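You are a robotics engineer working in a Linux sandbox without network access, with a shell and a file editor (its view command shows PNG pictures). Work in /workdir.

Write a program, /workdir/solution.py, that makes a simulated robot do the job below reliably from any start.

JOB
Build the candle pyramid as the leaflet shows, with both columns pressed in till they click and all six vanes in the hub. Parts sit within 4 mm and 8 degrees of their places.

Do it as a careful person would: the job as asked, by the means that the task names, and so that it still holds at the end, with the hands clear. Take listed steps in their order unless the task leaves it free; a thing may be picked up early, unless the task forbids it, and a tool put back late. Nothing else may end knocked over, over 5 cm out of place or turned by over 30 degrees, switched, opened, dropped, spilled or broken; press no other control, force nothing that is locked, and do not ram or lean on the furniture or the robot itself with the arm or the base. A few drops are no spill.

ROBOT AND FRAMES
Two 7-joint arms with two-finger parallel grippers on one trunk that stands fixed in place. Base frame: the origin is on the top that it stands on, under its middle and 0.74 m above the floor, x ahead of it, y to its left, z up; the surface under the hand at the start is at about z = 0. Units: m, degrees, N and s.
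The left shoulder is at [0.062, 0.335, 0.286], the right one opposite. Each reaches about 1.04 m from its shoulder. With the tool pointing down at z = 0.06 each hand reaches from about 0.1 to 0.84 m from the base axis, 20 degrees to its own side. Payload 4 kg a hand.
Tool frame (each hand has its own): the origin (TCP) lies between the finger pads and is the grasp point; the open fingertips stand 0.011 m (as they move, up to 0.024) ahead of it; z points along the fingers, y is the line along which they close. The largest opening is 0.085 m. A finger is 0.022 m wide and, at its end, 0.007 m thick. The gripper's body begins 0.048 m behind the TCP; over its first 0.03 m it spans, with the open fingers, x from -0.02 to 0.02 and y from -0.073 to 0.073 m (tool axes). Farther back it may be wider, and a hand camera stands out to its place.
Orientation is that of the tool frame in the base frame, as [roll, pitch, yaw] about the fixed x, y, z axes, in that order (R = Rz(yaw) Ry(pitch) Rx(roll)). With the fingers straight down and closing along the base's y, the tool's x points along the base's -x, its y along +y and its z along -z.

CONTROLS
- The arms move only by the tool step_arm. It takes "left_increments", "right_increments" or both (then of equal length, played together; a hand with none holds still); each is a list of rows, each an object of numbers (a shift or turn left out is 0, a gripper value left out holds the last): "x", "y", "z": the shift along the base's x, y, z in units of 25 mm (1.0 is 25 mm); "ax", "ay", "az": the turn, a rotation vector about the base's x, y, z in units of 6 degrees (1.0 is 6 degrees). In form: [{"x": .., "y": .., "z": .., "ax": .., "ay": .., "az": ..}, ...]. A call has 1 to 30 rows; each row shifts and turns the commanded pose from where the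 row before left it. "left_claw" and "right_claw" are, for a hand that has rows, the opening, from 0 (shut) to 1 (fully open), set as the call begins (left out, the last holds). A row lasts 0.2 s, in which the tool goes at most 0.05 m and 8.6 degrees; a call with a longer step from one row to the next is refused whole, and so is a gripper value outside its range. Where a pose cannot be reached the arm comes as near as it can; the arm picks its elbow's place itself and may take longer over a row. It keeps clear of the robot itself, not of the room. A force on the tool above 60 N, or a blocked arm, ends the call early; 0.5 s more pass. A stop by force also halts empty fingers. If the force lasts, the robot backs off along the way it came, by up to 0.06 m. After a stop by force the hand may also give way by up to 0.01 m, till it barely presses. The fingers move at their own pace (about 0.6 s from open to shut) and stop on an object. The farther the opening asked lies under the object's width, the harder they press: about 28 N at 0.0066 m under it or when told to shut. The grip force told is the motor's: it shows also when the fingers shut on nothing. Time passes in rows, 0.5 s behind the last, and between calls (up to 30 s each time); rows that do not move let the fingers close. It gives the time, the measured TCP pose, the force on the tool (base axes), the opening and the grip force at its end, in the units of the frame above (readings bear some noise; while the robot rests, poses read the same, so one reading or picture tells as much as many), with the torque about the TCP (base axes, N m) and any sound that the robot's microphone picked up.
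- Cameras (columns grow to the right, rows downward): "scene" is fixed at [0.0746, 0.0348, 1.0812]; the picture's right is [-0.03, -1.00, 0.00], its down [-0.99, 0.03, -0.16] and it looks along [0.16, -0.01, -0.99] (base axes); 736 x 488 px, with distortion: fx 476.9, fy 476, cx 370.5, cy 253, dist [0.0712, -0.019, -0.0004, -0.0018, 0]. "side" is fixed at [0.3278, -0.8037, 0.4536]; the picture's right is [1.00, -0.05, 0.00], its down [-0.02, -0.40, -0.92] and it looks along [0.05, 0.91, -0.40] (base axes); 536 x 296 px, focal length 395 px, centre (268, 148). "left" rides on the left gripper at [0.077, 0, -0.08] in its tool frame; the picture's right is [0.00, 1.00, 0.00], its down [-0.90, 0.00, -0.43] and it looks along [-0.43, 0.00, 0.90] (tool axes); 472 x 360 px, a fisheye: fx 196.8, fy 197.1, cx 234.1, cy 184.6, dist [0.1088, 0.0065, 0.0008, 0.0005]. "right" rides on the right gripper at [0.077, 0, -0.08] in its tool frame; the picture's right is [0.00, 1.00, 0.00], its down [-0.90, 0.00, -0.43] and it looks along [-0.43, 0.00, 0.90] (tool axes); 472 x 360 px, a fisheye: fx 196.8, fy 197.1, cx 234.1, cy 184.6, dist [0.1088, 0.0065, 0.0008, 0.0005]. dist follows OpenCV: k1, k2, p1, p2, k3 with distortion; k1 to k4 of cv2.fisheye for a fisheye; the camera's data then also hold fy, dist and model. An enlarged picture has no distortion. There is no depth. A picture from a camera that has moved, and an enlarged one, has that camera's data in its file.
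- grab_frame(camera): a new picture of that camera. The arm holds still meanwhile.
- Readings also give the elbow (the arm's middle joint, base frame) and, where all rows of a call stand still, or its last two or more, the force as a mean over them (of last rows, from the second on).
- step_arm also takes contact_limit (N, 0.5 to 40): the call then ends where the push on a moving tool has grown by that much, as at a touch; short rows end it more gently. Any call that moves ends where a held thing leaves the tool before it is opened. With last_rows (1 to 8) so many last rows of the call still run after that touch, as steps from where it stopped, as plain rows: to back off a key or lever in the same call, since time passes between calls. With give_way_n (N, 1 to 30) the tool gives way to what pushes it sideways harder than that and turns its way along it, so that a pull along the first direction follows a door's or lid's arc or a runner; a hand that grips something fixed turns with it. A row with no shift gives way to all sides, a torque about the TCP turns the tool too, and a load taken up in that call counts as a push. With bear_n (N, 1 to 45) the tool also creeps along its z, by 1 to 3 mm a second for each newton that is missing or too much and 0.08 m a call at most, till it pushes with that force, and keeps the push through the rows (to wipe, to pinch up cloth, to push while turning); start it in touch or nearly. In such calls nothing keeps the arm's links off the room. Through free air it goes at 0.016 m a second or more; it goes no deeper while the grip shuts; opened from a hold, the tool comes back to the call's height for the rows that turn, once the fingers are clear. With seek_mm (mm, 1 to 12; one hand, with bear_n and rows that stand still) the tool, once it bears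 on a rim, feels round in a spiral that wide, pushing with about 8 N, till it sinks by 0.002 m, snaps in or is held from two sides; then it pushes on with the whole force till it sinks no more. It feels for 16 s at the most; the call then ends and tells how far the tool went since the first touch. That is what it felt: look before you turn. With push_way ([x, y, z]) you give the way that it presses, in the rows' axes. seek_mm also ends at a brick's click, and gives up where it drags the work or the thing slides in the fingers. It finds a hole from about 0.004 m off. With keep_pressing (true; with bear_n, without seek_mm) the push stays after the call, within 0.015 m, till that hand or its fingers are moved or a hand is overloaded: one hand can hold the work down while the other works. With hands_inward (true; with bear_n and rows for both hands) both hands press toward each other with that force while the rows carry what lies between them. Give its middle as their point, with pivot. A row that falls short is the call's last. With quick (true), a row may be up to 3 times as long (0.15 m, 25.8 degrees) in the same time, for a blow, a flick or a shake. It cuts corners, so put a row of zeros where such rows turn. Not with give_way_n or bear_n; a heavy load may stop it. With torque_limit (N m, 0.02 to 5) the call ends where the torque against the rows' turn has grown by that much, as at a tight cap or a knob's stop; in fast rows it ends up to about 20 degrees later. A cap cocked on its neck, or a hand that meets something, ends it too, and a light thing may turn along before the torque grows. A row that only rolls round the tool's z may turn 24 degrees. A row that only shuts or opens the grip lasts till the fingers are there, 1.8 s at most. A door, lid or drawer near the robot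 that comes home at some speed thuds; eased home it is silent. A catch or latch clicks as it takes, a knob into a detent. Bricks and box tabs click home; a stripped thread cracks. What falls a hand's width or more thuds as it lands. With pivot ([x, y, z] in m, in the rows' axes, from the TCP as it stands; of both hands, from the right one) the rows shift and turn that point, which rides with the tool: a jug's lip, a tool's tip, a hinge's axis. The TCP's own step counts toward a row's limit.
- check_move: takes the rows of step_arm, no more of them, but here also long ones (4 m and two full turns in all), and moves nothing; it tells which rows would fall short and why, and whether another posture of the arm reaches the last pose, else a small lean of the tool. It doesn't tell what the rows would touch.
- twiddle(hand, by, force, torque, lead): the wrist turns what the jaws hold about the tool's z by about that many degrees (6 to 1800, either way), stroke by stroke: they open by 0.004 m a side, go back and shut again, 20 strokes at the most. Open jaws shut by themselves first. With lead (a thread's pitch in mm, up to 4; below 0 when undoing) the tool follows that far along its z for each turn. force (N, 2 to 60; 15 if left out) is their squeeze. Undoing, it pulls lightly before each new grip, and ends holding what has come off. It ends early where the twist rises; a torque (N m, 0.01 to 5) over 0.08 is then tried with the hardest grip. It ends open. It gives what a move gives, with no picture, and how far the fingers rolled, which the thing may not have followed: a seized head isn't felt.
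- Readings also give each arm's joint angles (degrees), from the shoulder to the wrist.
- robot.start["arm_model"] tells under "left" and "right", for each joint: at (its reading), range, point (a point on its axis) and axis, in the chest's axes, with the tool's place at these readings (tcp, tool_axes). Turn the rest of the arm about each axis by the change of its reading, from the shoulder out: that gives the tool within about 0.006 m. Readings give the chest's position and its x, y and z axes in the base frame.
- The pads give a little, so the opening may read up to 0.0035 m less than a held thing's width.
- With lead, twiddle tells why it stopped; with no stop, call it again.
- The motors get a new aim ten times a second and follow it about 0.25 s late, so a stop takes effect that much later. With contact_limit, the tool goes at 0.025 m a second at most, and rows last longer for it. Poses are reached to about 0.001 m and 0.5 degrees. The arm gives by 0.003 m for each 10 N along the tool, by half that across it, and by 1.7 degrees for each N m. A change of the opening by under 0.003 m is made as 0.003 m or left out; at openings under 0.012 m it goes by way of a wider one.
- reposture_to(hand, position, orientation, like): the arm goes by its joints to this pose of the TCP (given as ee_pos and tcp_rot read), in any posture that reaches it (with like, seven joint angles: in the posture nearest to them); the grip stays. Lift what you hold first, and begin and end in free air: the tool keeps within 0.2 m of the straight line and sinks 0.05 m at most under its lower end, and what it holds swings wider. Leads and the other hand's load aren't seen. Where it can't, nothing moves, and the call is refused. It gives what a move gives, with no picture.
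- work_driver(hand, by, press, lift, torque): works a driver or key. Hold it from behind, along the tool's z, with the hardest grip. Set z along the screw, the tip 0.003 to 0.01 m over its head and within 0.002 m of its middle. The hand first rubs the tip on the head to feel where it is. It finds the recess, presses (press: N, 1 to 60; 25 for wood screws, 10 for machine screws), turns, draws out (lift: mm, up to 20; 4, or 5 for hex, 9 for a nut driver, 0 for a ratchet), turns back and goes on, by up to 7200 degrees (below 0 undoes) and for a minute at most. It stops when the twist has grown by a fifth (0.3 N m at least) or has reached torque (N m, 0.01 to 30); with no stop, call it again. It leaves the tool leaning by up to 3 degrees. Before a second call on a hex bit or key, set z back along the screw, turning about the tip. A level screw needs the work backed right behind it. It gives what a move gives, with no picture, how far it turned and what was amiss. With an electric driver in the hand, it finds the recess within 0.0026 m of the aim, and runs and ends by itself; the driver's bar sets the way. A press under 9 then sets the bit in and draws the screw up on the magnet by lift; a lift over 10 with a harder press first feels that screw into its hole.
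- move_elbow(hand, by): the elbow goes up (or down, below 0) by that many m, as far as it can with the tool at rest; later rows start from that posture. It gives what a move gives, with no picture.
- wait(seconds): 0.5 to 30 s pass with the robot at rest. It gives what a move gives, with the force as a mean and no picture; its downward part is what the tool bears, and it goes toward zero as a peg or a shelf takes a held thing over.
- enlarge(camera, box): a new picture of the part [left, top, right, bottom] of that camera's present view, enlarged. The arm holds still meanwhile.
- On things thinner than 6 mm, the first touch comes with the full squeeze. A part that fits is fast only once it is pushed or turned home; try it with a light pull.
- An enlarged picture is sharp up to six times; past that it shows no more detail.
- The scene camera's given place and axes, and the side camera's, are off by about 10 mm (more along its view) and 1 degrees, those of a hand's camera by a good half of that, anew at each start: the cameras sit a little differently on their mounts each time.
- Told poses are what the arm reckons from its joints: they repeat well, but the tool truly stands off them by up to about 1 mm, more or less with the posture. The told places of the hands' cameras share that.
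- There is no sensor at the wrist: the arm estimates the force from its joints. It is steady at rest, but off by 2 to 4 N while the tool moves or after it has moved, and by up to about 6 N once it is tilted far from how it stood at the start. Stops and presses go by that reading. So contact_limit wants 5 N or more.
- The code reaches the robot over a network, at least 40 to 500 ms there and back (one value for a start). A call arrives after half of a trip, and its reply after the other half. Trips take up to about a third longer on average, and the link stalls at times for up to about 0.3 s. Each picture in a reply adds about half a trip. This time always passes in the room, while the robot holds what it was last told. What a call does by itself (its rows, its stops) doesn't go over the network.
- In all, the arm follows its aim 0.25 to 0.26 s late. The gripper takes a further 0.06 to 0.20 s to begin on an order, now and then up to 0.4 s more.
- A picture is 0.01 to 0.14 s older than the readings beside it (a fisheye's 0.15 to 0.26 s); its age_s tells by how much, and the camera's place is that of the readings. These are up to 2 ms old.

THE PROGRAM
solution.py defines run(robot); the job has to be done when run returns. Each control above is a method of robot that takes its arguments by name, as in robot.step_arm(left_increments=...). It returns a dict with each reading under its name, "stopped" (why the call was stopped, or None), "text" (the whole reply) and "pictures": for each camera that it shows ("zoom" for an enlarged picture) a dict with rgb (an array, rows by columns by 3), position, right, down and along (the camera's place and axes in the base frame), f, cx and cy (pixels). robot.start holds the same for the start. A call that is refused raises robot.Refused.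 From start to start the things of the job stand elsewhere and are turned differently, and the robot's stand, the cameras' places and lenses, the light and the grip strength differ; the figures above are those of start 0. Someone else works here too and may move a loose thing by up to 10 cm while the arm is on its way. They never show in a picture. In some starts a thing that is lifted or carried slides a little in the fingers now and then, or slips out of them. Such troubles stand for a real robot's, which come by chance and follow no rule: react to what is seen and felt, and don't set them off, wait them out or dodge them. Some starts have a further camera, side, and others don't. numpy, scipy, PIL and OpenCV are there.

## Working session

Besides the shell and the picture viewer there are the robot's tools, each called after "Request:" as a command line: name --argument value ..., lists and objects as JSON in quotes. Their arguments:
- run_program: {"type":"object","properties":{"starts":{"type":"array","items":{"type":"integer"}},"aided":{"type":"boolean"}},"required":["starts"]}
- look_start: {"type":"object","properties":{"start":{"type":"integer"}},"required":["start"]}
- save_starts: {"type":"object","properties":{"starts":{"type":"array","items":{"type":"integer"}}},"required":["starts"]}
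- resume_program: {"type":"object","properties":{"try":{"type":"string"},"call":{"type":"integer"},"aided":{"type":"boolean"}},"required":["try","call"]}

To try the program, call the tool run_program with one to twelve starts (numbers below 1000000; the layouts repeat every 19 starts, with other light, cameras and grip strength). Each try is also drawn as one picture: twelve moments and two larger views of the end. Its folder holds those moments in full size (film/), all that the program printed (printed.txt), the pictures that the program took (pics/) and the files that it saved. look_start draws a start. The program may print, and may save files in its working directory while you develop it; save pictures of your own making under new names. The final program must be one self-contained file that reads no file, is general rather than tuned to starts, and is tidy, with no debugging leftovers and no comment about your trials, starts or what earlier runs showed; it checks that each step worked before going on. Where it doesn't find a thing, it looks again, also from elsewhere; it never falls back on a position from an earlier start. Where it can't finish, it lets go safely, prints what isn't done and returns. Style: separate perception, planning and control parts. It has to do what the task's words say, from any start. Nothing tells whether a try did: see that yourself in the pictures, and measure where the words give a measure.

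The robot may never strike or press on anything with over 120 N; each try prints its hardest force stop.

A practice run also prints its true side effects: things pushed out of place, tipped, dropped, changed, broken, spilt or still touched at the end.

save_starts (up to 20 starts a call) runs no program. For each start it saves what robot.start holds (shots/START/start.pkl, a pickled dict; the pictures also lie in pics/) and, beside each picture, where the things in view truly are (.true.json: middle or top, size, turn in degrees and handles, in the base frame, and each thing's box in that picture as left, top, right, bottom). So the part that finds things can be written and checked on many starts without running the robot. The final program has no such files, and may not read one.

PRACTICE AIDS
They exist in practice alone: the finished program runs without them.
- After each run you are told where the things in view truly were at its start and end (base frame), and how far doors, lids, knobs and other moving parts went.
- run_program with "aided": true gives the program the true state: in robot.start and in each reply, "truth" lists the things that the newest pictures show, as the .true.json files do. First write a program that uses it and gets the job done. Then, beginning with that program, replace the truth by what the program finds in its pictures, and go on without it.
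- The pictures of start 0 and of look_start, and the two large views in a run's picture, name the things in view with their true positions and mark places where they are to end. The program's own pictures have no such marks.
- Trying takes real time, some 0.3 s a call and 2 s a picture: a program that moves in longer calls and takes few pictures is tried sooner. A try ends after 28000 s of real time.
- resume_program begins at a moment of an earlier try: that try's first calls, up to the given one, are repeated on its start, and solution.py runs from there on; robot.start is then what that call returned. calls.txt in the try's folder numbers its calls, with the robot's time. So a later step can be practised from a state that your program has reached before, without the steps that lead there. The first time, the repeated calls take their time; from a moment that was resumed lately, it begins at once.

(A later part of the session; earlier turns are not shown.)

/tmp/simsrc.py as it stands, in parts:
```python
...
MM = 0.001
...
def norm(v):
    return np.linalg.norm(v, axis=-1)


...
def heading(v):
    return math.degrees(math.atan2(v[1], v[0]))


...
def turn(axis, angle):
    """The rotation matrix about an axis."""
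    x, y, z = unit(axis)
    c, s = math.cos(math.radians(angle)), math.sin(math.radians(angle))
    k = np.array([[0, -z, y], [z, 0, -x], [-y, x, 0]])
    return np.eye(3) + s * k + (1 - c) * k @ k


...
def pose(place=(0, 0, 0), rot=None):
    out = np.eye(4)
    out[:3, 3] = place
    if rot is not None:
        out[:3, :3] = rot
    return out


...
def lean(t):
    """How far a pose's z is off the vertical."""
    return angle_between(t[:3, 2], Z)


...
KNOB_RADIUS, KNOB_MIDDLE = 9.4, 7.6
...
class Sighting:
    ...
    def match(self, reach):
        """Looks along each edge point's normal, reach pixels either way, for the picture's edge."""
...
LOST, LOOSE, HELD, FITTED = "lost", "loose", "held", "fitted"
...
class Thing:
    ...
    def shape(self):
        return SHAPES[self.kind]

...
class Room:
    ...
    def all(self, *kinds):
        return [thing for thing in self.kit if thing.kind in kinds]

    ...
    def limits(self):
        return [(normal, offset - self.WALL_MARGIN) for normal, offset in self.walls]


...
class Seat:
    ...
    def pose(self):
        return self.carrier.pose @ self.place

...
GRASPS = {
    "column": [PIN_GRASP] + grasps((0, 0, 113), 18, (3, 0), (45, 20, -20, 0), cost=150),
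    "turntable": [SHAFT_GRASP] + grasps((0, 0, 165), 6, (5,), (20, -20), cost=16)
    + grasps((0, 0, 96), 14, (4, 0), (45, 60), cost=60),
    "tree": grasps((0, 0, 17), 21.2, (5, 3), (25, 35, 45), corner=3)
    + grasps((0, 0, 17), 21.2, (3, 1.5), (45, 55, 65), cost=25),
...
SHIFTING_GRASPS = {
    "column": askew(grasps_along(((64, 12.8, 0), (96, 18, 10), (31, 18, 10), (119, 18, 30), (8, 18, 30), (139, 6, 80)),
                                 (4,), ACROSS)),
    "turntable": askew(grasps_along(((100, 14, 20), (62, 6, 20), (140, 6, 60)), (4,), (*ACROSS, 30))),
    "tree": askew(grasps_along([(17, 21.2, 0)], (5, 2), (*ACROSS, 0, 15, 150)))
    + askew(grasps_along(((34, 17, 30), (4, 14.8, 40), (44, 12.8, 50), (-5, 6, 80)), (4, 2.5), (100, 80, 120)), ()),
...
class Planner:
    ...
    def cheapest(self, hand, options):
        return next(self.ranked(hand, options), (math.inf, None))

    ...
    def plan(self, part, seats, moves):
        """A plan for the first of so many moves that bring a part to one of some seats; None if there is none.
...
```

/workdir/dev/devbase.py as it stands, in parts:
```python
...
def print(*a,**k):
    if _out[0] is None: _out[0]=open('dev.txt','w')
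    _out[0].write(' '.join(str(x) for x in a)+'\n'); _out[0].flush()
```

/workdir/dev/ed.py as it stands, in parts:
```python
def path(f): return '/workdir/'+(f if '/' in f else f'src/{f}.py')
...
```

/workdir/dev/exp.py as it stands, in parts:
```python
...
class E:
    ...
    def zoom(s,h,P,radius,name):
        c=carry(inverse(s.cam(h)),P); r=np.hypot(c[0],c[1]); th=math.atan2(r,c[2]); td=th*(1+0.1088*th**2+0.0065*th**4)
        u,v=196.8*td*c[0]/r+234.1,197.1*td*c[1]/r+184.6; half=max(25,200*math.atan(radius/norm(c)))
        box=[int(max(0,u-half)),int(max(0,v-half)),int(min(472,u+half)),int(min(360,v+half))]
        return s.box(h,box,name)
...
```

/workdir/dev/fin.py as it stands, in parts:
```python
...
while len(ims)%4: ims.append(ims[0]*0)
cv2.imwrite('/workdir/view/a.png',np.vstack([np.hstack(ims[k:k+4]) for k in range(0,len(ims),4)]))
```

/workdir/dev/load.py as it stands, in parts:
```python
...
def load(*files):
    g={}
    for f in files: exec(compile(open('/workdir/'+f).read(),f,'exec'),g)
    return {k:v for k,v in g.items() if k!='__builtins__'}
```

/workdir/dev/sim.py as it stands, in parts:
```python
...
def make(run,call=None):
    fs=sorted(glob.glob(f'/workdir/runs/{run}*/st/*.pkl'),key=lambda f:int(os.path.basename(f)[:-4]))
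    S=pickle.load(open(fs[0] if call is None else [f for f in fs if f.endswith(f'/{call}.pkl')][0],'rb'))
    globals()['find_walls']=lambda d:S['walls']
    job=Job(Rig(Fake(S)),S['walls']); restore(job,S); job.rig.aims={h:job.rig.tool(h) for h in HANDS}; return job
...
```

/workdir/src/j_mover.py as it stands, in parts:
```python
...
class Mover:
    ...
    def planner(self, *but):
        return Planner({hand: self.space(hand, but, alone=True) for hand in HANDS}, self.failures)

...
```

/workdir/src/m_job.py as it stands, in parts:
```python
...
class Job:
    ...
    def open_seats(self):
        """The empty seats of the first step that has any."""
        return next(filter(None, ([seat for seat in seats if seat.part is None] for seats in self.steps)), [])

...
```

```bash
cd /workdir/runs/030_start82; ls pics | sort -n | tail -6; cat pics/$(ls pics | sort -n | grep json | tail -1); echo; awk '$2>1650 && $2<2650 {printf "%s:%s:%s ", $1,$2,substr($4,1,3)}' calls.txt; cat > /tmp/p.py <<'EOF'
import glob,json,os,re,numpy as np
fs=sorted(glob.glob('pics/*.json'),key=lambda f:int(re.match(r'\d+',os.path.basename(f))[0]))
K=np.array([-.006,-.435,.009])
for f in fs:
    d=json.load(open(f)); n=os.path.basename(f)
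    if 'position' not in d: continue
    r=K-np.array(d['position']); a=np.array(d['along']); ang=np.degrees(np.arccos(r@a/np.linalg.norm(r)))
    if ang<8 and np.linalg.norm(r)<.33: print(n,np.round(d['position'],3),'dist %.3f ang %.1f f %.0f'%(np.linalg.norm(r),ang,d['f']))
EOF
echo; python3 /tmp/p.py
```

```text
1721_zoom.json
1721_zoom.png
1722_zoom.json
1722_zoom.png
1723_zoom.json
1723_zoom.png
{"position": [0.2096, -0.1632, 0.4421], "right": [0.3412, 0.9399, -0.0024], "down": [0.7975, -0.2881, 0.53], "along": [0.4975, -0.1828, -0.8479], "f": 527.0, "cx": 16.7, "cy": 275.6, "age_s": 0.237}
656:1651.8:ste 657:1654.3:ste 658:1654.4:enl 659:1654.5:enl 660:1656.4:ste 661:1656.5:enl 662:1656.6:enl 663:1657.8:ste 664:1659.0:ste 665:1661.2:ste 666:1662.2:ste 667:1664.0:ste 668:1665.0:ste 669:1666.8:ste 670:1668.0:ste 671:1669.8:ste 672:1670.7:ste 673:1672.3:ste 674:1673.5:ste 675:1675.5:ste 676:1676.9:ste 677:1677.9:ste 678:1680.5:ste 679:1680.6:enl 680:1680.7:enl 681:1686.3:ste 682:1687.2:ste 683:1687.3:enl 684:1688.4:ste 685:1691.4:ste 686:1693.0:ste 687:1694.0:ste 688:1696.2:ste 689:1700.6:ste 690:1701.6:ste 691:1701.7:enl 692:1704.0:ste 693:1704.4:enl 694:1704.6:enl 695:1706.4:ste 696:1706.5:enl 697:1706.6:enl 698:1707.9:ste 699:1709.1:ste 700:1711.3:ste 701:1712.3:ste 702:1714.1:ste 703:1715.1:ste 704:1716.9:ste 705:1717.9:ste 706:1719.7:ste 707:1720.6:ste 708:1722.4:ste 709:1723.8:ste 710:1724.8:ste 711:1727.4:ste 712:1727.5:enl 713:1727.6:enl 714:1731.0:ste 715:1732.0:ste 716:1732.0:enl 717:1733.1:ste 718:1736.1:ste 719:1737.7:ste 720:1738.7:ste 721:1740.9:ste 722:1748.0:ste 723:1751.8:ste 724:1752.8:ste 725:1752.9:enl 726:1755.2:ste 727:1757.9:ste 728:1758.0:enl 729:1758.1:enl 730:1760.0:ste 731:1760.0:enl 732:1760.2:enl 733:1761.4:ste 734:1762.6:ste 735:1764.8:ste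 736:1766.6:ste 737:1767.6:ste 738:1769.3:ste 739:1770.9:ste 740:1772.7:ste 741:1774.1:ste 742:1775.1:ste 743:1777.7:ste 744:1777.8:enl 745:1777.9:enl 746:1783.2:ste 747:1785.3:ste 748:1785.4:enl 749:1792.2:ste 750:1793.6:ste 751:1793.7:enl 752:1795.6:ste 753:1795.7:enl 754:1798.2:ste 755:1801.3:ste 756:1801.4:enl 757:1810.1:ste 758:1811.1:ste 759:1811.2:enl 760:1812.3:ste 761:1815.0:ste 762:1816.6:ste 763:1817.8:ste 764:1820.0:ste 765:1823.8:ste 766:1824.8:ste 767:1824.9:enl 768:1827.5:ste 769:1831.0:ste 770:1831.0:enl 771:1831.2:enl 772:1833.1:ste 773:1833.2:enl 774:1833.3:enl 775:1834.6:ste 776:1835.8:ste 777:1838.0:ste 778:1839.8:ste 779:1841.6:ste 780:1842.8:ste 781:1845.2:ste 782:1845.3:enl 783:1845.5:enl 784:1847.4:ste 785:1847.5:enl 786:1847.6:enl 787:1848.9:ste 788:1850.1:ste 789:1852.3:ste 790:1854.1:ste 791:1855.8:ste 792:1857.6:ste 793:1859.4:ste 794:1861.2:ste 795:1862.6:ste 796:1863.6:ste 797:1865.8:ste 798:1865.9:enl 799:1866.0:enl 800:1876.8:ste 801:1881.7:ste 802:1882.7:ste 803:1882.7:enl 804:1883.8:ste 805:1886.6:ste 806:1888.2:ste 807:1889.4:ste 808:1891.6:ste 809:1895.5:ste 810:1896.5:ste 811:1896.6:enl 812:1898.9:ste 813:1900.5:ste 814:1910.3:rep 815:1911.3:ste 816:1911.4:enl 817:1911.5:enl 818:1913.3:ste 819:1913.4:enl 820:1913.6:enl 821:1914.8:ste 822:1915.9:ste 823:1918.1:ste 824:1919.3:ste 825:1925.9:ste 826:1928.7:ste 827:1929.9:ste 828:1936.5:ste 829:1939.3:ste 830:1940.7:ste 831:1947.3:ste 832:1950.0:ste 833:1951.4:ste 834:1958.0:ste 835:1961.0:ste 836:1962.4:ste 837:1969.0:ste 838:1971.8:ste 839:1973.2:ste 840:1973.2:enl 841:1973.4:enl 842:1974.6:ste 843:1977.0:ste 844:1977.1:enl 845:1977.2:enl 846:1979.7:ste 847:1983.6:rep 848:1984.8:ste 849:1986.0:ste 850:1986.1:enl 851:1987.2:ste 852:1990.0:ste 853:1991.6:ste 854:1992.6:ste 855:1994.8:ste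 856:1998.5:ste 857:2000.6:ste 858:2002.8:ste 859:2003.8:ste 860:2006.0:ste 861:2009.7:ste 862:2009.8:enl 863:2014.4:ste 864:2014.5:enl 865:2017.3:ste 866:2017.4:enl 867:2020.0:ste 868:2020.1:enl 869:2023.6:ste 870:2028.5:rep 871:2032.7:rep 872:2034.9:ste 873:2035.0:enl 874:2036.8:ste 875:2041.9:rep 876:2043.5:ste 877:2043.6:enl 878:2047.4:ste 879:2047.5:enl 880:2080.5:ste 881:2080.6:enl 882:2081.8:ste 883:2089.0:rep 884:2090.0:ste 885:2090.1:enl 886:2091.3:ste 887:2102.0:rep 888:2102.9:ste 889:2103.0:enl 890:2104.5:ste 891:2108.9:rep 892:2109.9:ste 893:2109.9:enl 894:2110.1:enl 895:2110.2:enl 896:2110.4:enl 897:2111.6:ste 898:2114.9:rep 899:2118.3:rep 900:2119.5:ste 901:2119.6:enl 902:2119.7:enl 903:2119.9:enl 904:2120.0:enl 905:2121.2:ste 906:2125.2:rep 907:2126.2:ste 908:2126.3:enl 909:2126.4:enl 910:2126.6:enl 911:2126.7:enl 912:2130.5:ste 913:2130.6:enl 914:2130.7:enl 915:2130.8:enl 916:2131.0:enl 917:2137.8:ste 918:2137.9:enl 919:2138.0:enl 920:2138.2:enl 921:2138.3:enl 922:2143.7:ste 923:2143.8:enl 924:2143.9:enl 925:2144.1:enl 926:2144.2:enl 927:2150.2:ste 928:2159.0:rep 929:2160.0:ste 930:2160.1:enl 931:2163.6:ste 932:2163.7:enl 933:2166.3:ste 934:2166.4:enl 935:2168.9:ste 936:2171.6:ste 937:2171.7:enl 938:2202.8:ste 939:2211.0:rep 940:2212.1:ste 941:2213.1:ste 942:2213.2:enl 943:2217.4:ste 944:2217.5:enl 945:2218.7:ste 946:2225.6:rep 947:2226.6:ste 948:2226.7:enl 949:2233.6:ste 950:2236.3:ste 951:2236.4:enl 952:2237.9:ste 953:2243.0:rep 954:2244.0:ste 955:2244.0:enl 956:2246.6:ste 957:2251.0:rep 958:2253.2:ste 959:2253.3:enl 960:2255.2:ste 961:2260.3:rep 962:2261.9:ste 963:2262.0:enl 964:2265.8:ste 965:2265.8:enl 966:2300.3:ste 967:2300.4:enl 968:2304.9:ste 969:2305.0:enl 970:2306.2:ste 971:2316.8:rep 972:2317.8:ste 973:2317.9:enl 974:2320.1:ste 975:2320.2:enl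 976:2320.3:enl 977:2320.5:enl 978:2320.6:enl 979:2326.0:ste 980:2326.1:enl 981:2326.2:enl 982:2326.3:enl 983:2326.5:enl 984:2330.2:ste 985:2330.3:enl 986:2330.5:enl 987:2330.6:enl 988:2330.8:enl 989:2334.5:ste 990:2334.6:enl 991:2334.7:enl 992:2334.9:enl 993:2335.0:enl 994:2336.2:ste 995:2344.0:rep 996:2345.0:ste 997:2345.1:enl 998:2345.3:enl 999:2345.4:enl 1000:2345.5:enl 1001:2352.3:ste 1002:2353.3:ste 1003:2353.4:enl 1004:2353.6:enl 1005:2353.7:enl 1006:2353.8:enl 1007:2362.8:ste 1008:2364.2:ste 1009:2368.8:rep 1010:2369.8:ste 1011:2369.9:enl 1012:2376.9:ste 1013:2377.9:ste 1014:2378.0:enl 1015:2380.5:ste 1016:2380.6:enl 1017:2382.9:ste 1018:2385.6:ste 1019:2385.7:enl 1020:2416.8:ste 1021:2421.2:rep 1022:2425.5:rep 1023:2426.7:ste 1024:2427.5:ste 1025:2427.6:enl 1026:2432.0:ste 1027:2432.1:enl 1028:2433.3:ste 1029:2440.5:rep 1030:2441.4:ste 1031:2441.5:enl 1032:2442.7:ste 1033:2452.9:rep 1034:2453.9:ste 1035:2454.0:enl 1036:2460.4:ste 1037:2460.5:enl 1038:2463.1:ste 1039:2469.1:rep 1040:2471.2:ste 1041:2471.3:enl 1042:2473.2:ste 1043:2478.3:rep 1044:2479.9:ste 1045:2480.0:enl 1046:2483.8:ste 1047:2483.9:enl 1048:2518.1:ste 1049:2518.2:enl 1050:2522.8:ste 1051:2522.9:enl 1052:2529.7:ste 1053:2531.1:ste 1054:2531.2:enl 1055:2533.5:ste 1056:2533.6:enl 1057:2533.8:enl 1058:2533.9:enl 1059:2534.0:enl 1060:2535.7:ste 1061:2541.8:rep 1062:2542.7:ste 1063:2542.9:enl 1064:2543.0:enl 1065:2543.2:enl 1066:2543.3:enl 1067:2547.1:ste 1068:2547.2:enl 1069:2547.3:enl 1070:2547.4:enl 1071:2547.6:enl 1072:2551.3:ste 1073:2551.4:enl 1074:2551.6:enl 1075:2551.7:enl 1076:2551.8:enl 1077:2558.6:ste 1078:2558.7:enl 1079:2558.9:enl 1080:2559.0:enl 1081:2559.2:enl 1082:2566.0:ste 1083:2566.1:enl 1084:2566.2:enl 1085:2566.3:enl 1086:2566.5:enl 1087:2577.6:ste 1088:2578.8:ste 1089:2589.3:rep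 1090:2590.3:ste 1091:2590.4:enl 1092:2591.6:ste 1093:2600.4:rep 1094:2601.3:ste 1095:2601.4:enl 1096:2603.4:ste 1097:2603.5:enl 1098:2606.1:ste 1099:2608.8:ste 1100:2608.8:enl 1101:2639.9:ste 1102:2644.3:rep 1103:2648.8:rep 1104:2649.9:ste 
```

```bash
cd /workdir/runs/030_start82; cat > /tmp/p.py <<'EOF'
import glob,json,os,re,sys,numpy as np,cv2
fs=sorted(glob.glob('pics/*zoom.json'),key=lambda f:int(re.match(r'\d+',os.path.basename(f))[0]))
K=np.array([-.006,-.435,.009]); ims=[]
for f in fs:
    d=json.load(open(f)); n=int(os.path.basename(f).split('_')[0])
    if not int(sys.argv[1])<=n<=int(sys.argv[2]): continue
    im=cv2.imread(f[:-4]+'png'); r=K-np.array(d['position']); c=np.array([d['right'],d['down'],d['along']])@r
    u=d['f']*c[:2]/c[2]+[d['cx'],d['cy']]
    if c[2]>0 and -100<u[0]<im.shape[1]+100 and -100<u[1]<im.shape[0]+100 and d['f']>float(sys.argv[3]):
        print(n,np.round(d['position'],3),'dist %.3f f %.0f'%(np.linalg.norm(r),d['f']),u.round(),im.shape)
        cv2.circle(im,(int(u[0]),int(u[1])),int(d['f']*.016/c[2]),(0,255,255),1); im=cv2.resize(im,(300,300)); cv2.putText(im,str(n),(4,18),0,.6,(0,0,255),2); ims.append(im)
ims=ims[:24]
while len(ims)%6: ims.append(ims[0]*0)
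cv2.imwrite('/workdir/view/a.png',np.vstack([np.hstack(ims[k:k+6]) for k in range(0,len(ims),6)]))
EOF
python3 /tmp/p.py 850 1110 700
```

```text
927 [ 0.25  -0.435  0.144] dist 0.290 f 1196 [245. 260.] (472, 472, 3)
932 [-0.162 -0.278  0.194] dist 0.289 f 1198 [253. 257.] (472, 472, 3)
937 [-0.162 -0.593  0.194] dist 0.289 f 1195 [257. 260.] (472, 472, 3)
939 [ 0.152 -0.593  0.195] dist 0.291 f 1196 [252. 263.] (472, 472, 3)
1003 [ 0.124 -0.489  0.129] dist 0.185 f 1237 [234. 232.] (472, 472, 3)
1016 [ 0.187 -0.546  0.195] dist 0.290 f 1196 [247. 263.] (472, 472, 3)
1020 [-0.164 -0.28   0.196] dist 0.289 f 1195 [258. 260.] (472, 472, 3)
1024 [-0.162 -0.593  0.196] dist 0.290 f 1198 [256. 260.] (472, 472, 3)
1027 [ 0.15  -0.593  0.195] dist 0.290 f 1195 [251. 264.] (472, 472, 3)
1088 [ 0.125 -0.49   0.129] dist 0.186 f 1237 [239. 238.] (472, 472, 3)
1100 [ 0.186 -0.548  0.194] dist 0.290 f 1200 [247. 254.] (472, 472, 3)
1104 [-0.163 -0.279  0.195] dist 0.290 f 1198 [257. 257.] (472, 472, 3)
1108 [-0.163 -0.593  0.194] dist 0.290 f 1196 [252. 263.] (472, 472, 3)
1110 [ 0.152 -0.592  0.194] dist 0.290 f 1196 [248. 259.] (472, 472, 3)
```

View /workdir/view/a.png

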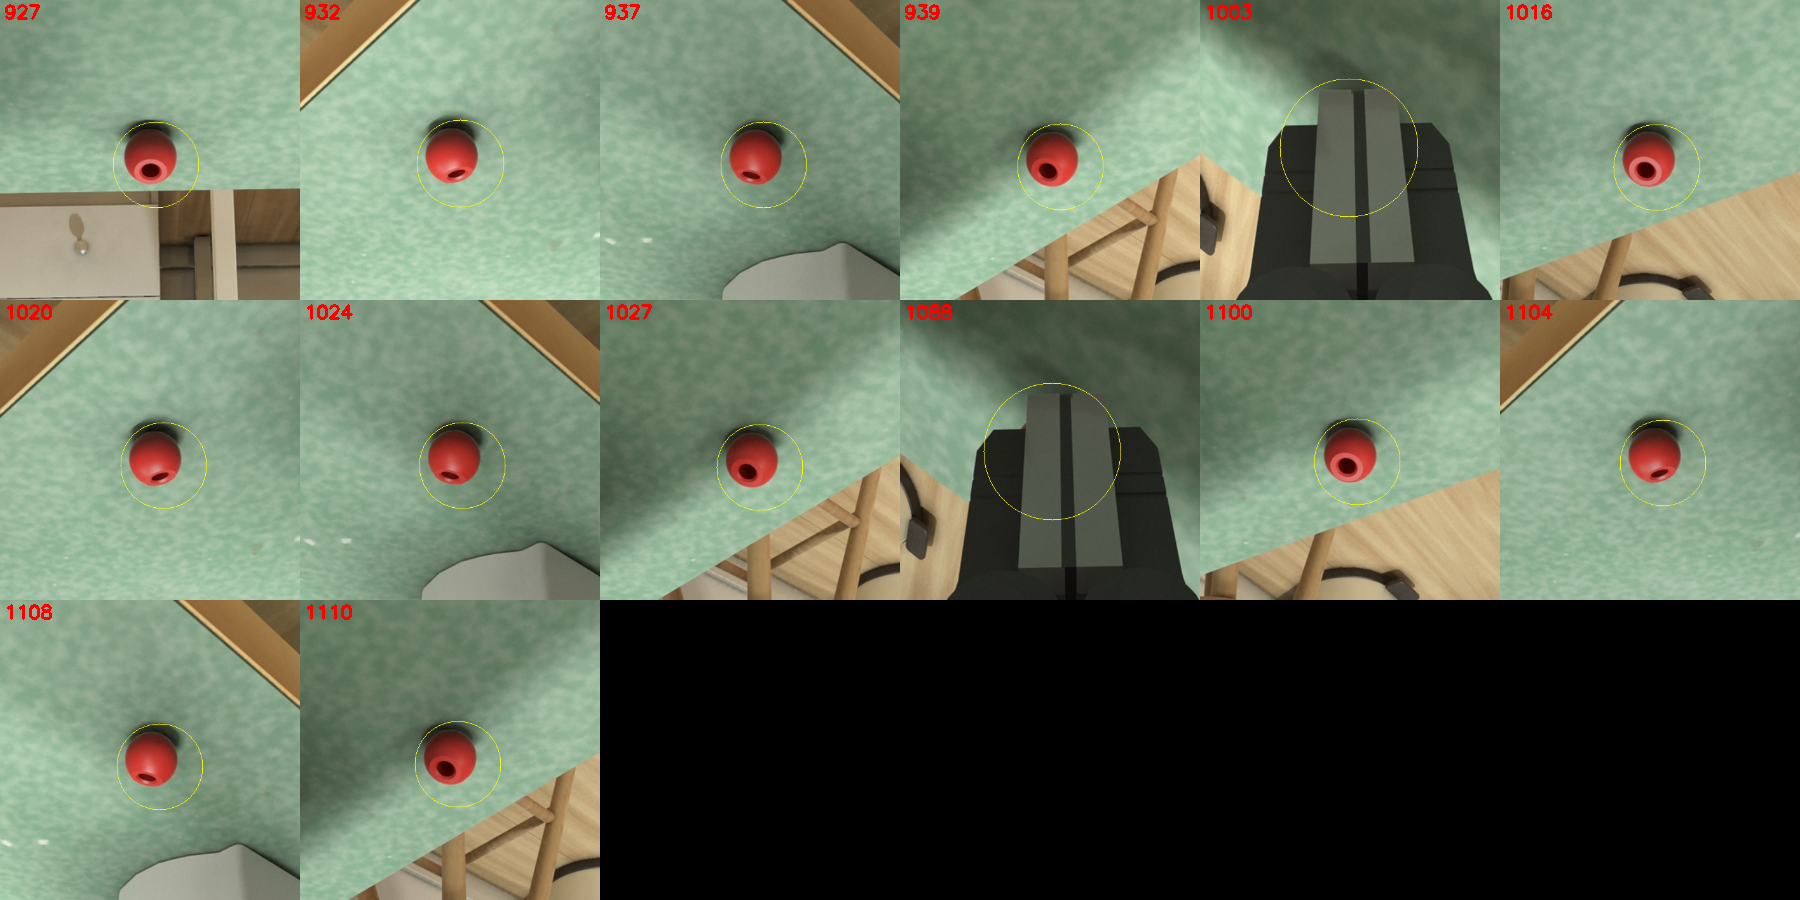

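```bash
cd /workdir/dev; cat ../src/g_motion.py | sed -n 1,312p
```

```text
# ======================================================================================================================
# Planning 1: postures and ways of the arms
# ======================================================================================================================

SWINGS = np.arange(-70.0, 71.0, 10.0)
TRAVEL_HEIGHTS = (0.13, 0.19, 0.25, 0.31, 0.37, 0.43)


def cheapest_first(options, rest_of_cost):
    """Yields (cost, option) by rising cost, from some (part of the cost, option); the rest is reckoned only if needed."""
    queue = sorted((cost, k, False, option) for k, (cost, option) in enumerate(options))
    while queue:
        cost, k, whole, option = heapq.heappop(queue)
        if whole:
            yield cost, option
        elif (total := cost + rest_of_cost(option)) < math.inf:
            heapq.heappush(queue, (total, k, True, option))


class Arm:
    """Shoulder, elbow and wrist as a ball joint, a hinge and a ball joint."""

    GIRTHS, ELBOW = np.array([70, 60, 55, 55, 55, 60, 72, 60, 50, 48, 52, 62, 50]) * MM, 6

    def __init__(self, model, chest):
        points, axes, frame = np.array(model["point"]), unit(model["axis"]), np.eye(4)
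        straight = []
        for point, axis, at in zip(points, axes, model["at"]):
            straight.append((carry(frame, point), frame[:3, :3] @ axis))
            rot = turn(axis, -at)
            frame = frame @ pose(point - rot @ point, rot)
        self.signs = np.array([np.sign(axis[2 if i % 2 == 0 else 1]) for i, (_, axis) in enumerate(straight)])
        heights = [point[2] for point, _ in straight]
        self.shoulder = np.array([straight[0][0][0], straight[0][0][1], heights[1]]) + chest
        self.upper, self.fore = heights[3] - heights[1], heights[5] - heights[3]
        self.hand = carry(frame, model["tcp"])[2] - heights[5]
        self.limits = np.array(model["range"])

    def _links(self, joints):
        """The tool's pose, the elbow, the wrist and the joints' axes."""
        rot, rots = np.eye(3), []
        for k, angle in enumerate(np.radians(joints * self.signs)):
            c, s = math.cos(angle), math.sin(angle)
            rot = rot @ ([[c, 0, s], [0, 1, 0], [-s, 0, c]] if k % 2 else [[c, -s, 0], [s, c, 0], [0, 0, 1]])
            rots.append(rot)
        elbow = self.shoulder + self.upper * rots[1][:, 2]
        wrist = elbow + self.fore * rots[3][:, 2]
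        axes = np.array([r[:, 1 if k % 2 else 2] for k, r in enumerate(rots)]) * self.signs[:, None]
        return pose(wrist + self.hand * rot[:, 2], rot * [-1, -1, 1]), elbow, wrist, axes

    @property
    def foot(self):
        """The pillar and the shoulder as balls, (middles, radii), with the room that the robot keeps round them."""
        radii = np.array([59, 59] + [67] * 6 + [70, 76, 80, 80]) * MM
        return np.linspace(self.shoulder * [1, 1, 0], self.shoulder, len(radii)), radii

    def tool(self, joints):
        return self._links(joints)[0]

    def balls(self, joints):
        """The middles of the balls that stand for the links; GIRTHS are their radii."""
        tool, elbow, wrist, _ = self._links(joints)
        return np.vstack([np.linspace(self.shoulder, elbow, 7), np.linspace(elbow, wrist, 6)[1:],
                          wrist + 0.07 * tool[:3, 2]])

    def follow(self, joints, tools):
        """The postures that the least joint motion passes through, or None if the way can't be followed."""
        out = []
        for goal in tools:
            for _ in range(2):
                tool, elbow, wrist, axes = self._links(joints)
                levers = tool[:3, 3] - np.array([self.shoulder] * 3 + [elbow] + [wrist] * 3)
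                error = np.concatenate([goal[:3, 3] - tool[:3, 3], np.cross(tool[:3, :3].T, goal[:3, :3].T).sum(0) / 2])
                rates = np.hstack([np.cross(axes, levers), axes])
                step = np.degrees(rates @ np.linalg.solve(rates.T @ rates + 1e-6 * np.eye(6), error))
                joints = joints + step
                if np.abs(step).max() > 16 or self.slack(joints) < -2:
                    return None
            out.append(joints)
        return np.array(out)

    @staticmethod
    def _ball_joint(rots, flip):
        """The z, y, z angles of rotations, with the y angle of the given sign."""
        bend = flip * np.arccos(np.clip(rots[:, 2, 2], -1, 1))
        return np.degrees([np.arctan2(flip * rots[:, 1, 2], flip * rots[:, 0, 2]), bend,
                           np.arctan2(flip * rots[:, 2, 1], -flip * rots[:, 2, 0])]).T

    def postures(self, tool):
        """The joint angles [wrist flip, swing, joint] for a tool pose, or None; swing 0 has the elbow highest."""
        wrist = tool[:3, 3] - self.hand * tool[:3, 2]
        span = norm(wrist - self.shoulder)
        cos_bend = (span ** 2 - self.upper ** 2 - self.fore ** 2) / (2 * self.upper * self.fore)
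        if abs(cos_bend) >= 0.97:
            return None
        way = (wrist - self.shoulder) / span
        up = unit(Z - way[2] * way)
        along = (span ** 2 + self.upper ** 2 - self.fore ** 2) / (2 * span)
        a = np.radians(SWINGS)[:, None]
        out = np.cos(a) * up + np.sin(a) * np.cross(way, up)
        elbows = self.shoulder + along * way + math.sqrt(self.upper ** 2 - along ** 2) * out
        upper, fore, hinge = unit(elbows - self.shoulder), unit(wrist - elbows), np.cross(out, way)
        at_shoulder = np.stack([np.cross(hinge, upper), hinge, upper], 2)
        at_wrist = np.stack([np.cross(hinge, fore), hinge, fore], 1) @ (tool[:3, :3] * [-1, -1, 1])
        bend = np.full((len(SWINGS), 1), math.degrees(math.acos(cos_bend)))
        forward, backward = (self._ball_joint(at_shoulder, flip) for flip in (1, -1))
        first = np.where(np.abs(forward[:, 2:]) <= 90, forward, backward)
        return np.array([np.hstack([first, bend, self._ball_joint(at_wrist, flip)]) for flip in (1, -1)]) * self.signs

    def slack(self, joints):
        """How far the joint nearest to an end of its range is from it."""
        return np.minimum(joints - self.limits[:, 0], self.limits[:, 1] - joints).min(-1)


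class Space:
    """What one arm has to keep clear of: the top, walls as (normal, offset), and clouds as (points, radius)."""

    CUBE = 0.015

    def __init__(self, arm, joints, clouds, walls):
        self.arm, self.joints, self.walls = arm, joints, walls
        clouds = [(points, radius) for points, radius in clouds if len(points)]
        self.points = np.vstack([points for points, _ in clouds]).astype(np.float32)
        self.radii = np.concatenate([np.broadcast_to(radius, len(points)) for points, radius in clouds])
        thick = self.radii > 0.02
        self.thick, self.thin = (self.points[thick], self.radii[thick]), cKDTree(self.points[~thick])
        cubes = np.floor(self.points / self.CUBE)
        _, first, self.cube_of = np.unique(cubes @ [1, 256, 256 ** 2], return_index=True, return_inverse=True)
        self.cube_middles, self.cube_radii = (cubes[first] + 0.5) * self.CUBE, np.zeros(len(first))
        np.maximum.at(self.cube_radii, self.cube_of, self.radii + 0.87 * self.CUBE)

    def _room_gap(self, points, radii=0.0):
        return min(np.min(offset - points @ normal - radii) for normal, offset in self.walls)

    def ball_gap(self, centres, radii):
        """How far some balls are from everything, up to 0.05 m."""
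        thin = self.thin.query(centres, distance_upper_bound=np.max(radii) + 0.05)[0] - radii
        thick = (norm(centres[:, None] - self.thick[0]) - self.thick[1]).min(1) - radii
        return min(thin.min(), thick.min(), np.min(centres[:, 2] - radii), self._room_gap(centres, radii), 0.05)

    def arm_gap(self, joints):
        return self.ball_gap(self.arm.balls(joints)[3:], Arm.GIRTHS[3:])

    def hand_gap(self, tool, opening):
        """How far the hand is from everything, up to 0.03 m."""
        blocks, corners = gripper_blocks(opening), carry(tool, gripper_shape(opening).corners)
        gap = min(corners[:, 2].min(), self._room_gap(corners), 0.03)

        def gaps(points, radii):
            local = (points - tool[:3, 3]) @ tool[:3, :3]
            local[:, 1] = np.abs(local[:, 1])
            outside = np.maximum(np.maximum(blocks[:, 0:6:2] - local[:, None], local[:, None] - blocks[:, 1:6:2]), 0)
            across = np.maximum(np.hypot(outside[..., 0], outside[..., 1]) - blocks[:, 6], 0)
            return np.hypot(across, outside[..., 2]).min(1) - radii

        beyond = (np.abs(carry(inverse(tool), self.cube_middles) - [0.022, 0, -0.117]) - [0.077, 0.076, 0.143]).max(1)
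        near = beyond - self.cube_radii < gap
        if gap > 0 and near.any():
            least = gaps(self.cube_middles[near], self.cube_radii[near])
            near[near] = least < min(gap, least.min() + 1.74 * self.CUBE)
            chosen = np.flatnonzero(near[self.cube_of])
            gap = gaps(self.points[chosen], self.radii[chosen]).min(initial=gap)
        return gap

    def gap(self, tool, opening, load):
        """How far the hand and its load, as points in the tool's frame, are from everything."""
        gap = self.hand_gap(tool, opening)
        return gap if load is None else min(gap, self.ball_gap(carry(tool, load), 0.0))

    def posture(self, tools):
        """The best posture for the first of some tool poses from which the others are reached, and its cost."""
        postures = [self.arm.postures(tool) for tool in tools]
        if any(p is None for p in postures):
            return None, math.inf
        postures = np.array(postures)
        slack = self.arm.slack(postures).min(0)
        jump = np.abs(np.diff(postures[..., 3:], axis=0)).max((0, 3)) if len(tools) > 1 else 0
        travel = np.abs(postures[0] - self.joints).max(-1)
        cost = (0.2 * np.abs(SWINGS) + 0.1 * np.abs(postures[0, ..., 2]) + 1.5 * np.maximum(0, 25 - slack)
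                + np.array([[0], [30]]) + 0.1 * travel + np.where((slack < 7) | (jump > 60), math.inf, 0))
        wrist = tools[0][:3, 3] - self.arm.hand * tools[0][:3, 2]
        cost += 400 * max(0.0, -wrist[1] * np.sign(self.arm.shoulder[1]) - 0.03)
        best = None, math.inf
        for flip, swing in list(zip(*np.unravel_index(np.argsort(cost, None), cost.shape)))[:12]:
            if cost[flip, swing] >= best[1]:
                break
            gap = min(self.arm_gap(joints) for joints in postures[:, flip, swing])
            total = cost[flip, swing] + 500 * (0.05 - gap)
            if gap > 0.02 and total < best[1]:
                best = postures[0, flip, swing], total
        return best

    def trace(self, joints, stops):
        """The postures along straight moves through some tool poses, or None if the arm can't make them safely."""
        path = self.arm.follow(joints, line(self.arm.tool(joints), *stops))
        if path is None or self.arm.slack(path).min() < min(4, self.arm.slack(joints) - 0.5):
            return None
        least = min(0.008, self.arm_gap(joints) - 0.002)
        return path if all(self.arm_gap(posture) >= least for posture in path[::-2]) else None

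    def free(self, tools, opening, load, margin):
        return all(self.gap(tool, opening, load) >= margin for tool in tools)

    def _swing(self, start, end, opening, load):
        """The postures in which a move by the joints is made, leg by leg, or None if it isn't free."""
        path = np.linspace(start, end, 2 + int(np.abs(end - start).sum() / 4))
        tools = [self.arm.tool(joints) for joints in path]
        tilts = [180 - lean(tool) for tool in tools]
        if load is not None and max(tilts) > max(tilts[0], tilts[-1]) + 15:
            return None
        least = min(0.01, self.arm_gap(start) - 0.002)
        if any(self.arm_gap(joints) < least for joints in path) or not self.free(tools, opening, load, 0.027):
            return None
        return self._legs(path, np.array([tool[:3, 3] for tool in tools]))

    def _legs(self, path, places):
        """Splits a path till the tool keeps near the straight line of each leg."""
        chord = np.linspace(places[0], places[-1], len(places))
        if norm(places - chord).max() < 0.15 and places[:, 2].min() > chord[:, 2].min() - 0.035:
            return [path[-1]]
        half = len(path) // 2
        return self._legs(path[:half + 1], places[:half + 1]) + self._legs(path[half:], places[half:])

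    def route(self, stops, opening, load, floor):
        """Steps that bring the tool to the first stop, in a posture that reaches the others; None if there are none.

        A step is a tool pose to go to in a straight line, or a posture to go to by the joints.
        Hand and load travel above the floor.
        """
        here, straight, ends = self.arm.tool(self.joints), None, []
        best, _ = self.posture(stops)
        if best is None:
            return None
        lowest = min(here[2, 3], stops[0][2, 3])
        floor += 0.025 if load is None else max(0.025, -(load @ here[2, :3]).min(), -(load @ stops[0][2, :3]).min())
        floor = max(lowest, floor if norm(here[:2, 3] - stops[0][:2, 3]) > 0.04 else 0)
        for height in [floor, *(h for h in TRAVEL_HEIGHTS if h > floor + 0.02)]:
            start, rise = self._exit(self.joints, here, height, opening, load)
            end, _ = self._exit(best, stops[0], height, opening, load)
            if start is None or end is None:
                continue
            for way, posture in self._straight_ways(rise, start, end, stops, opening, load):
                straight = straight or way
                if norm(self.arm.balls(posture) - self.arm.balls(best)).max() < 0.1:
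                    return way
            posture, _ = self.posture([end, *stops])
            if posture is not None and self.trace(posture, stops) is not None:
                ends.append((start, rise, posture))
                legs = self._swing(rise, posture, opening, load)
                if legs:
                    return [start, *legs, stops[0]]
        if straight or not ends:
            return straight
        return self._detour(ends[-2:], stops[0], opening, load)

    def _exit(self, joints, tool, height, opening, load):
        """A pose at some height that a free straight move leads to, and its posture: right above, if there is room."""
        least, top = min(0.003, self.gap(tool, opening, load) - MM), raised(tool, height)
        home = heading(self.arm.shoulder - tool[:3, 3])
        asides = [length * turn(Z, home + angle)[:, 0]
                  for length in (0.05, 0.1, 0.16) for angle in (0, 45, -45, 90, -90, 180)]
        fallback = None, None
        for aside in [np.zeros(3), *asides]:
            out = shifted(top, aside)
            roomy = self.gap(out, opening, load) > 0.027
            if (roomy or not aside.any()) and self.free(line(tool, out), opening, load, least):
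                path = self.trace(joints, [out])
                if path is not None and (roomy or out[2, 3] < tool[2, 3] + 0.001):
                    return out, path[-1]
                fallback = fallback if path is None else (out, path[-1])
        return fallback

    def _straight_ways(self, joints, start, end, stops, opening, load):
        """Free routes of straight moves, with the hand turning the short way or the long way, and their last postures.

        In these the arm picks its elbow's place itself, so the longer they are, the more room the elbow needs,
        and more still where they come near the shoulder's singular posture.
        """
        length = norm(start[:3, 3] - end[:3, 3])
        margin = min(0.015, 0.2 * length + 0.03 * norm(difference(start, end)[3:]))
        middle = between(start, end, 0.5)
        for vias in ([], [pose(middle[:3, 3], turn(Z, 180) @ middle[:3, :3])]):
            way = [start, *vias, end]
            path = self.trace(joints, [*way[1:], stops[0]])
            if path is None or self.arm.slack(path).min() < min(8, self.arm.slack(joints) - 0.5):
                continue
            elbows = np.array([self.arm.balls(posture)[Arm.ELBOW] for posture in path[::-2]])
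            elbow_room = 0.008 + length * (0.15 if np.hypot(path[:, 1], np.abs(path[:, 2]) - 90).min() > 35 else 0.5)
            if (self._room_gap(elbows, Arm.GIRTHS[Arm.ELBOW]) > elbow_room and self.trace(path[-1], stops) is not None
                    and self.free(line(*way), opening, load, margin)):
                yield [*way, stops[0]], path[-1]

    def _detour(self, ends, stop, opening, load):
        """A route by way of one more posture, for one of some (tool pose, first posture, last posture)."""
        chance = np.random.default_rng(0)
        for attempt in range(80):
            start, first, last = ends[attempt % len(ends)]
            halfway = first + chance.uniform(0.2, 0.8) * (last - first)
            tool = raised(shifted(self.arm.tool(halfway), chance.normal(0, 0.02 + attempt * 0.0015, 3)), start[2, 3])
            postures = self.arm.postures(tool)
            via = None if postures is None else postures[0, chance.integers(2, len(SWINGS) - 2)]
            if via is not None and self.arm.slack(via) > 8 and np.abs(via - halfway).max() < 110:
                out = self._swing(first, via, opening, load)
                back = out and self._swing(via, last, opening, load)
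                if back:
                    return [start, *out, *back, stop]
        return None
```

```bash
cd /workdir/dev; cat > /tmp/k.py <<'EOF'
import sys; sys.argv=sys.argv[:1]
exec(open('/workdir/dev/sim.py').read().split("if __name__")[0])
job=make('028_start63',592); part,=[k for k in job.room.all('knob') if k.state==LOOSE]; seats=job.open_seats()
print(job.room.walls, job.room.limits())
for ln,hd in ((165,170),(155,170),(175,170),(180,0)):
    R=turn(Z,hd)@turn(Y,ln); part.pose=pose([-.006,-.435,.0093],R)@pose(-KNOB_MIDDLE*MM*Z)
    pl=job.mover.planner(part); t=time.process_time()
    print('lean',ln,[ (lambda p:p and (p.hand,round(p.grasp.cost),round(p.cost)))(pl.plan(part,seats,m)) for m in (1,2,3,4,5)],'%.0f s'%(time.process_time()-t))
    n=0;ok=[]
    for g in GRASPS['knob']+SHIFTING_GRASPS['knob']:
        picks=pl.picks(part,g); n+=len(picks)
        c,p=pl.cheapest('right',picks)
        if p: w=part.pose@p[0]; ok.append((round(c),round(g.cost),round(180-lean(g.tool)),round(180-lean(w)),round(heading(-w[:3,2])),round(heading(w[:3,0]))))
    print('  picks',n,'reachable',len(ok),sorted(ok)[:8]); print('  known',{k[1]:len(v) for k,v in pl.known.items() if k[0]=='knob'})
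EOF
python3 /tmp/k.py
```

```text
[(array([1., 0., 0.]), np.float64(0.7475)), (array([0., 1., 0.]), np.float64(0.4425))] [(array([1., 0., 0.]), np.float64(0.7375)), (array([0., 1., 0.]), np.float64(0.4325))]
lean 165 [None, None, None, None, None] 36 s
  picks 3 reachable 0 []
  known {(0, 0): 12, (0, 92): 12, (0, 140): 12}
lean 155 [None, None, None, None, None] 33 s
  picks 0 reachable 0 []
  known {(0, 0): 12, (0, 92): 12, (0, 140): 12}
lean 175 [None, None, ('right', 85, 239), ('right', 85, 200), None] 35 s
  picks 7 reachable 2 [(84, 85, 130, 54, -52, 120), (97, 77, 130, 54, -38, 137)]
  known {(0, 0): 12, (0, 92): 12, (0, 140): 12}
lean 180 [None, None, ('right', 85, 226), ('right', 85, 186), None] 35 s
  picks 7 reachable 2 [(70, 85, 130, 50, -45, 135), (75, 77, 130, 50, -45, 135)]
  known {(0, 0): 12, (0, 92): 12, (0, 140): 12}
```

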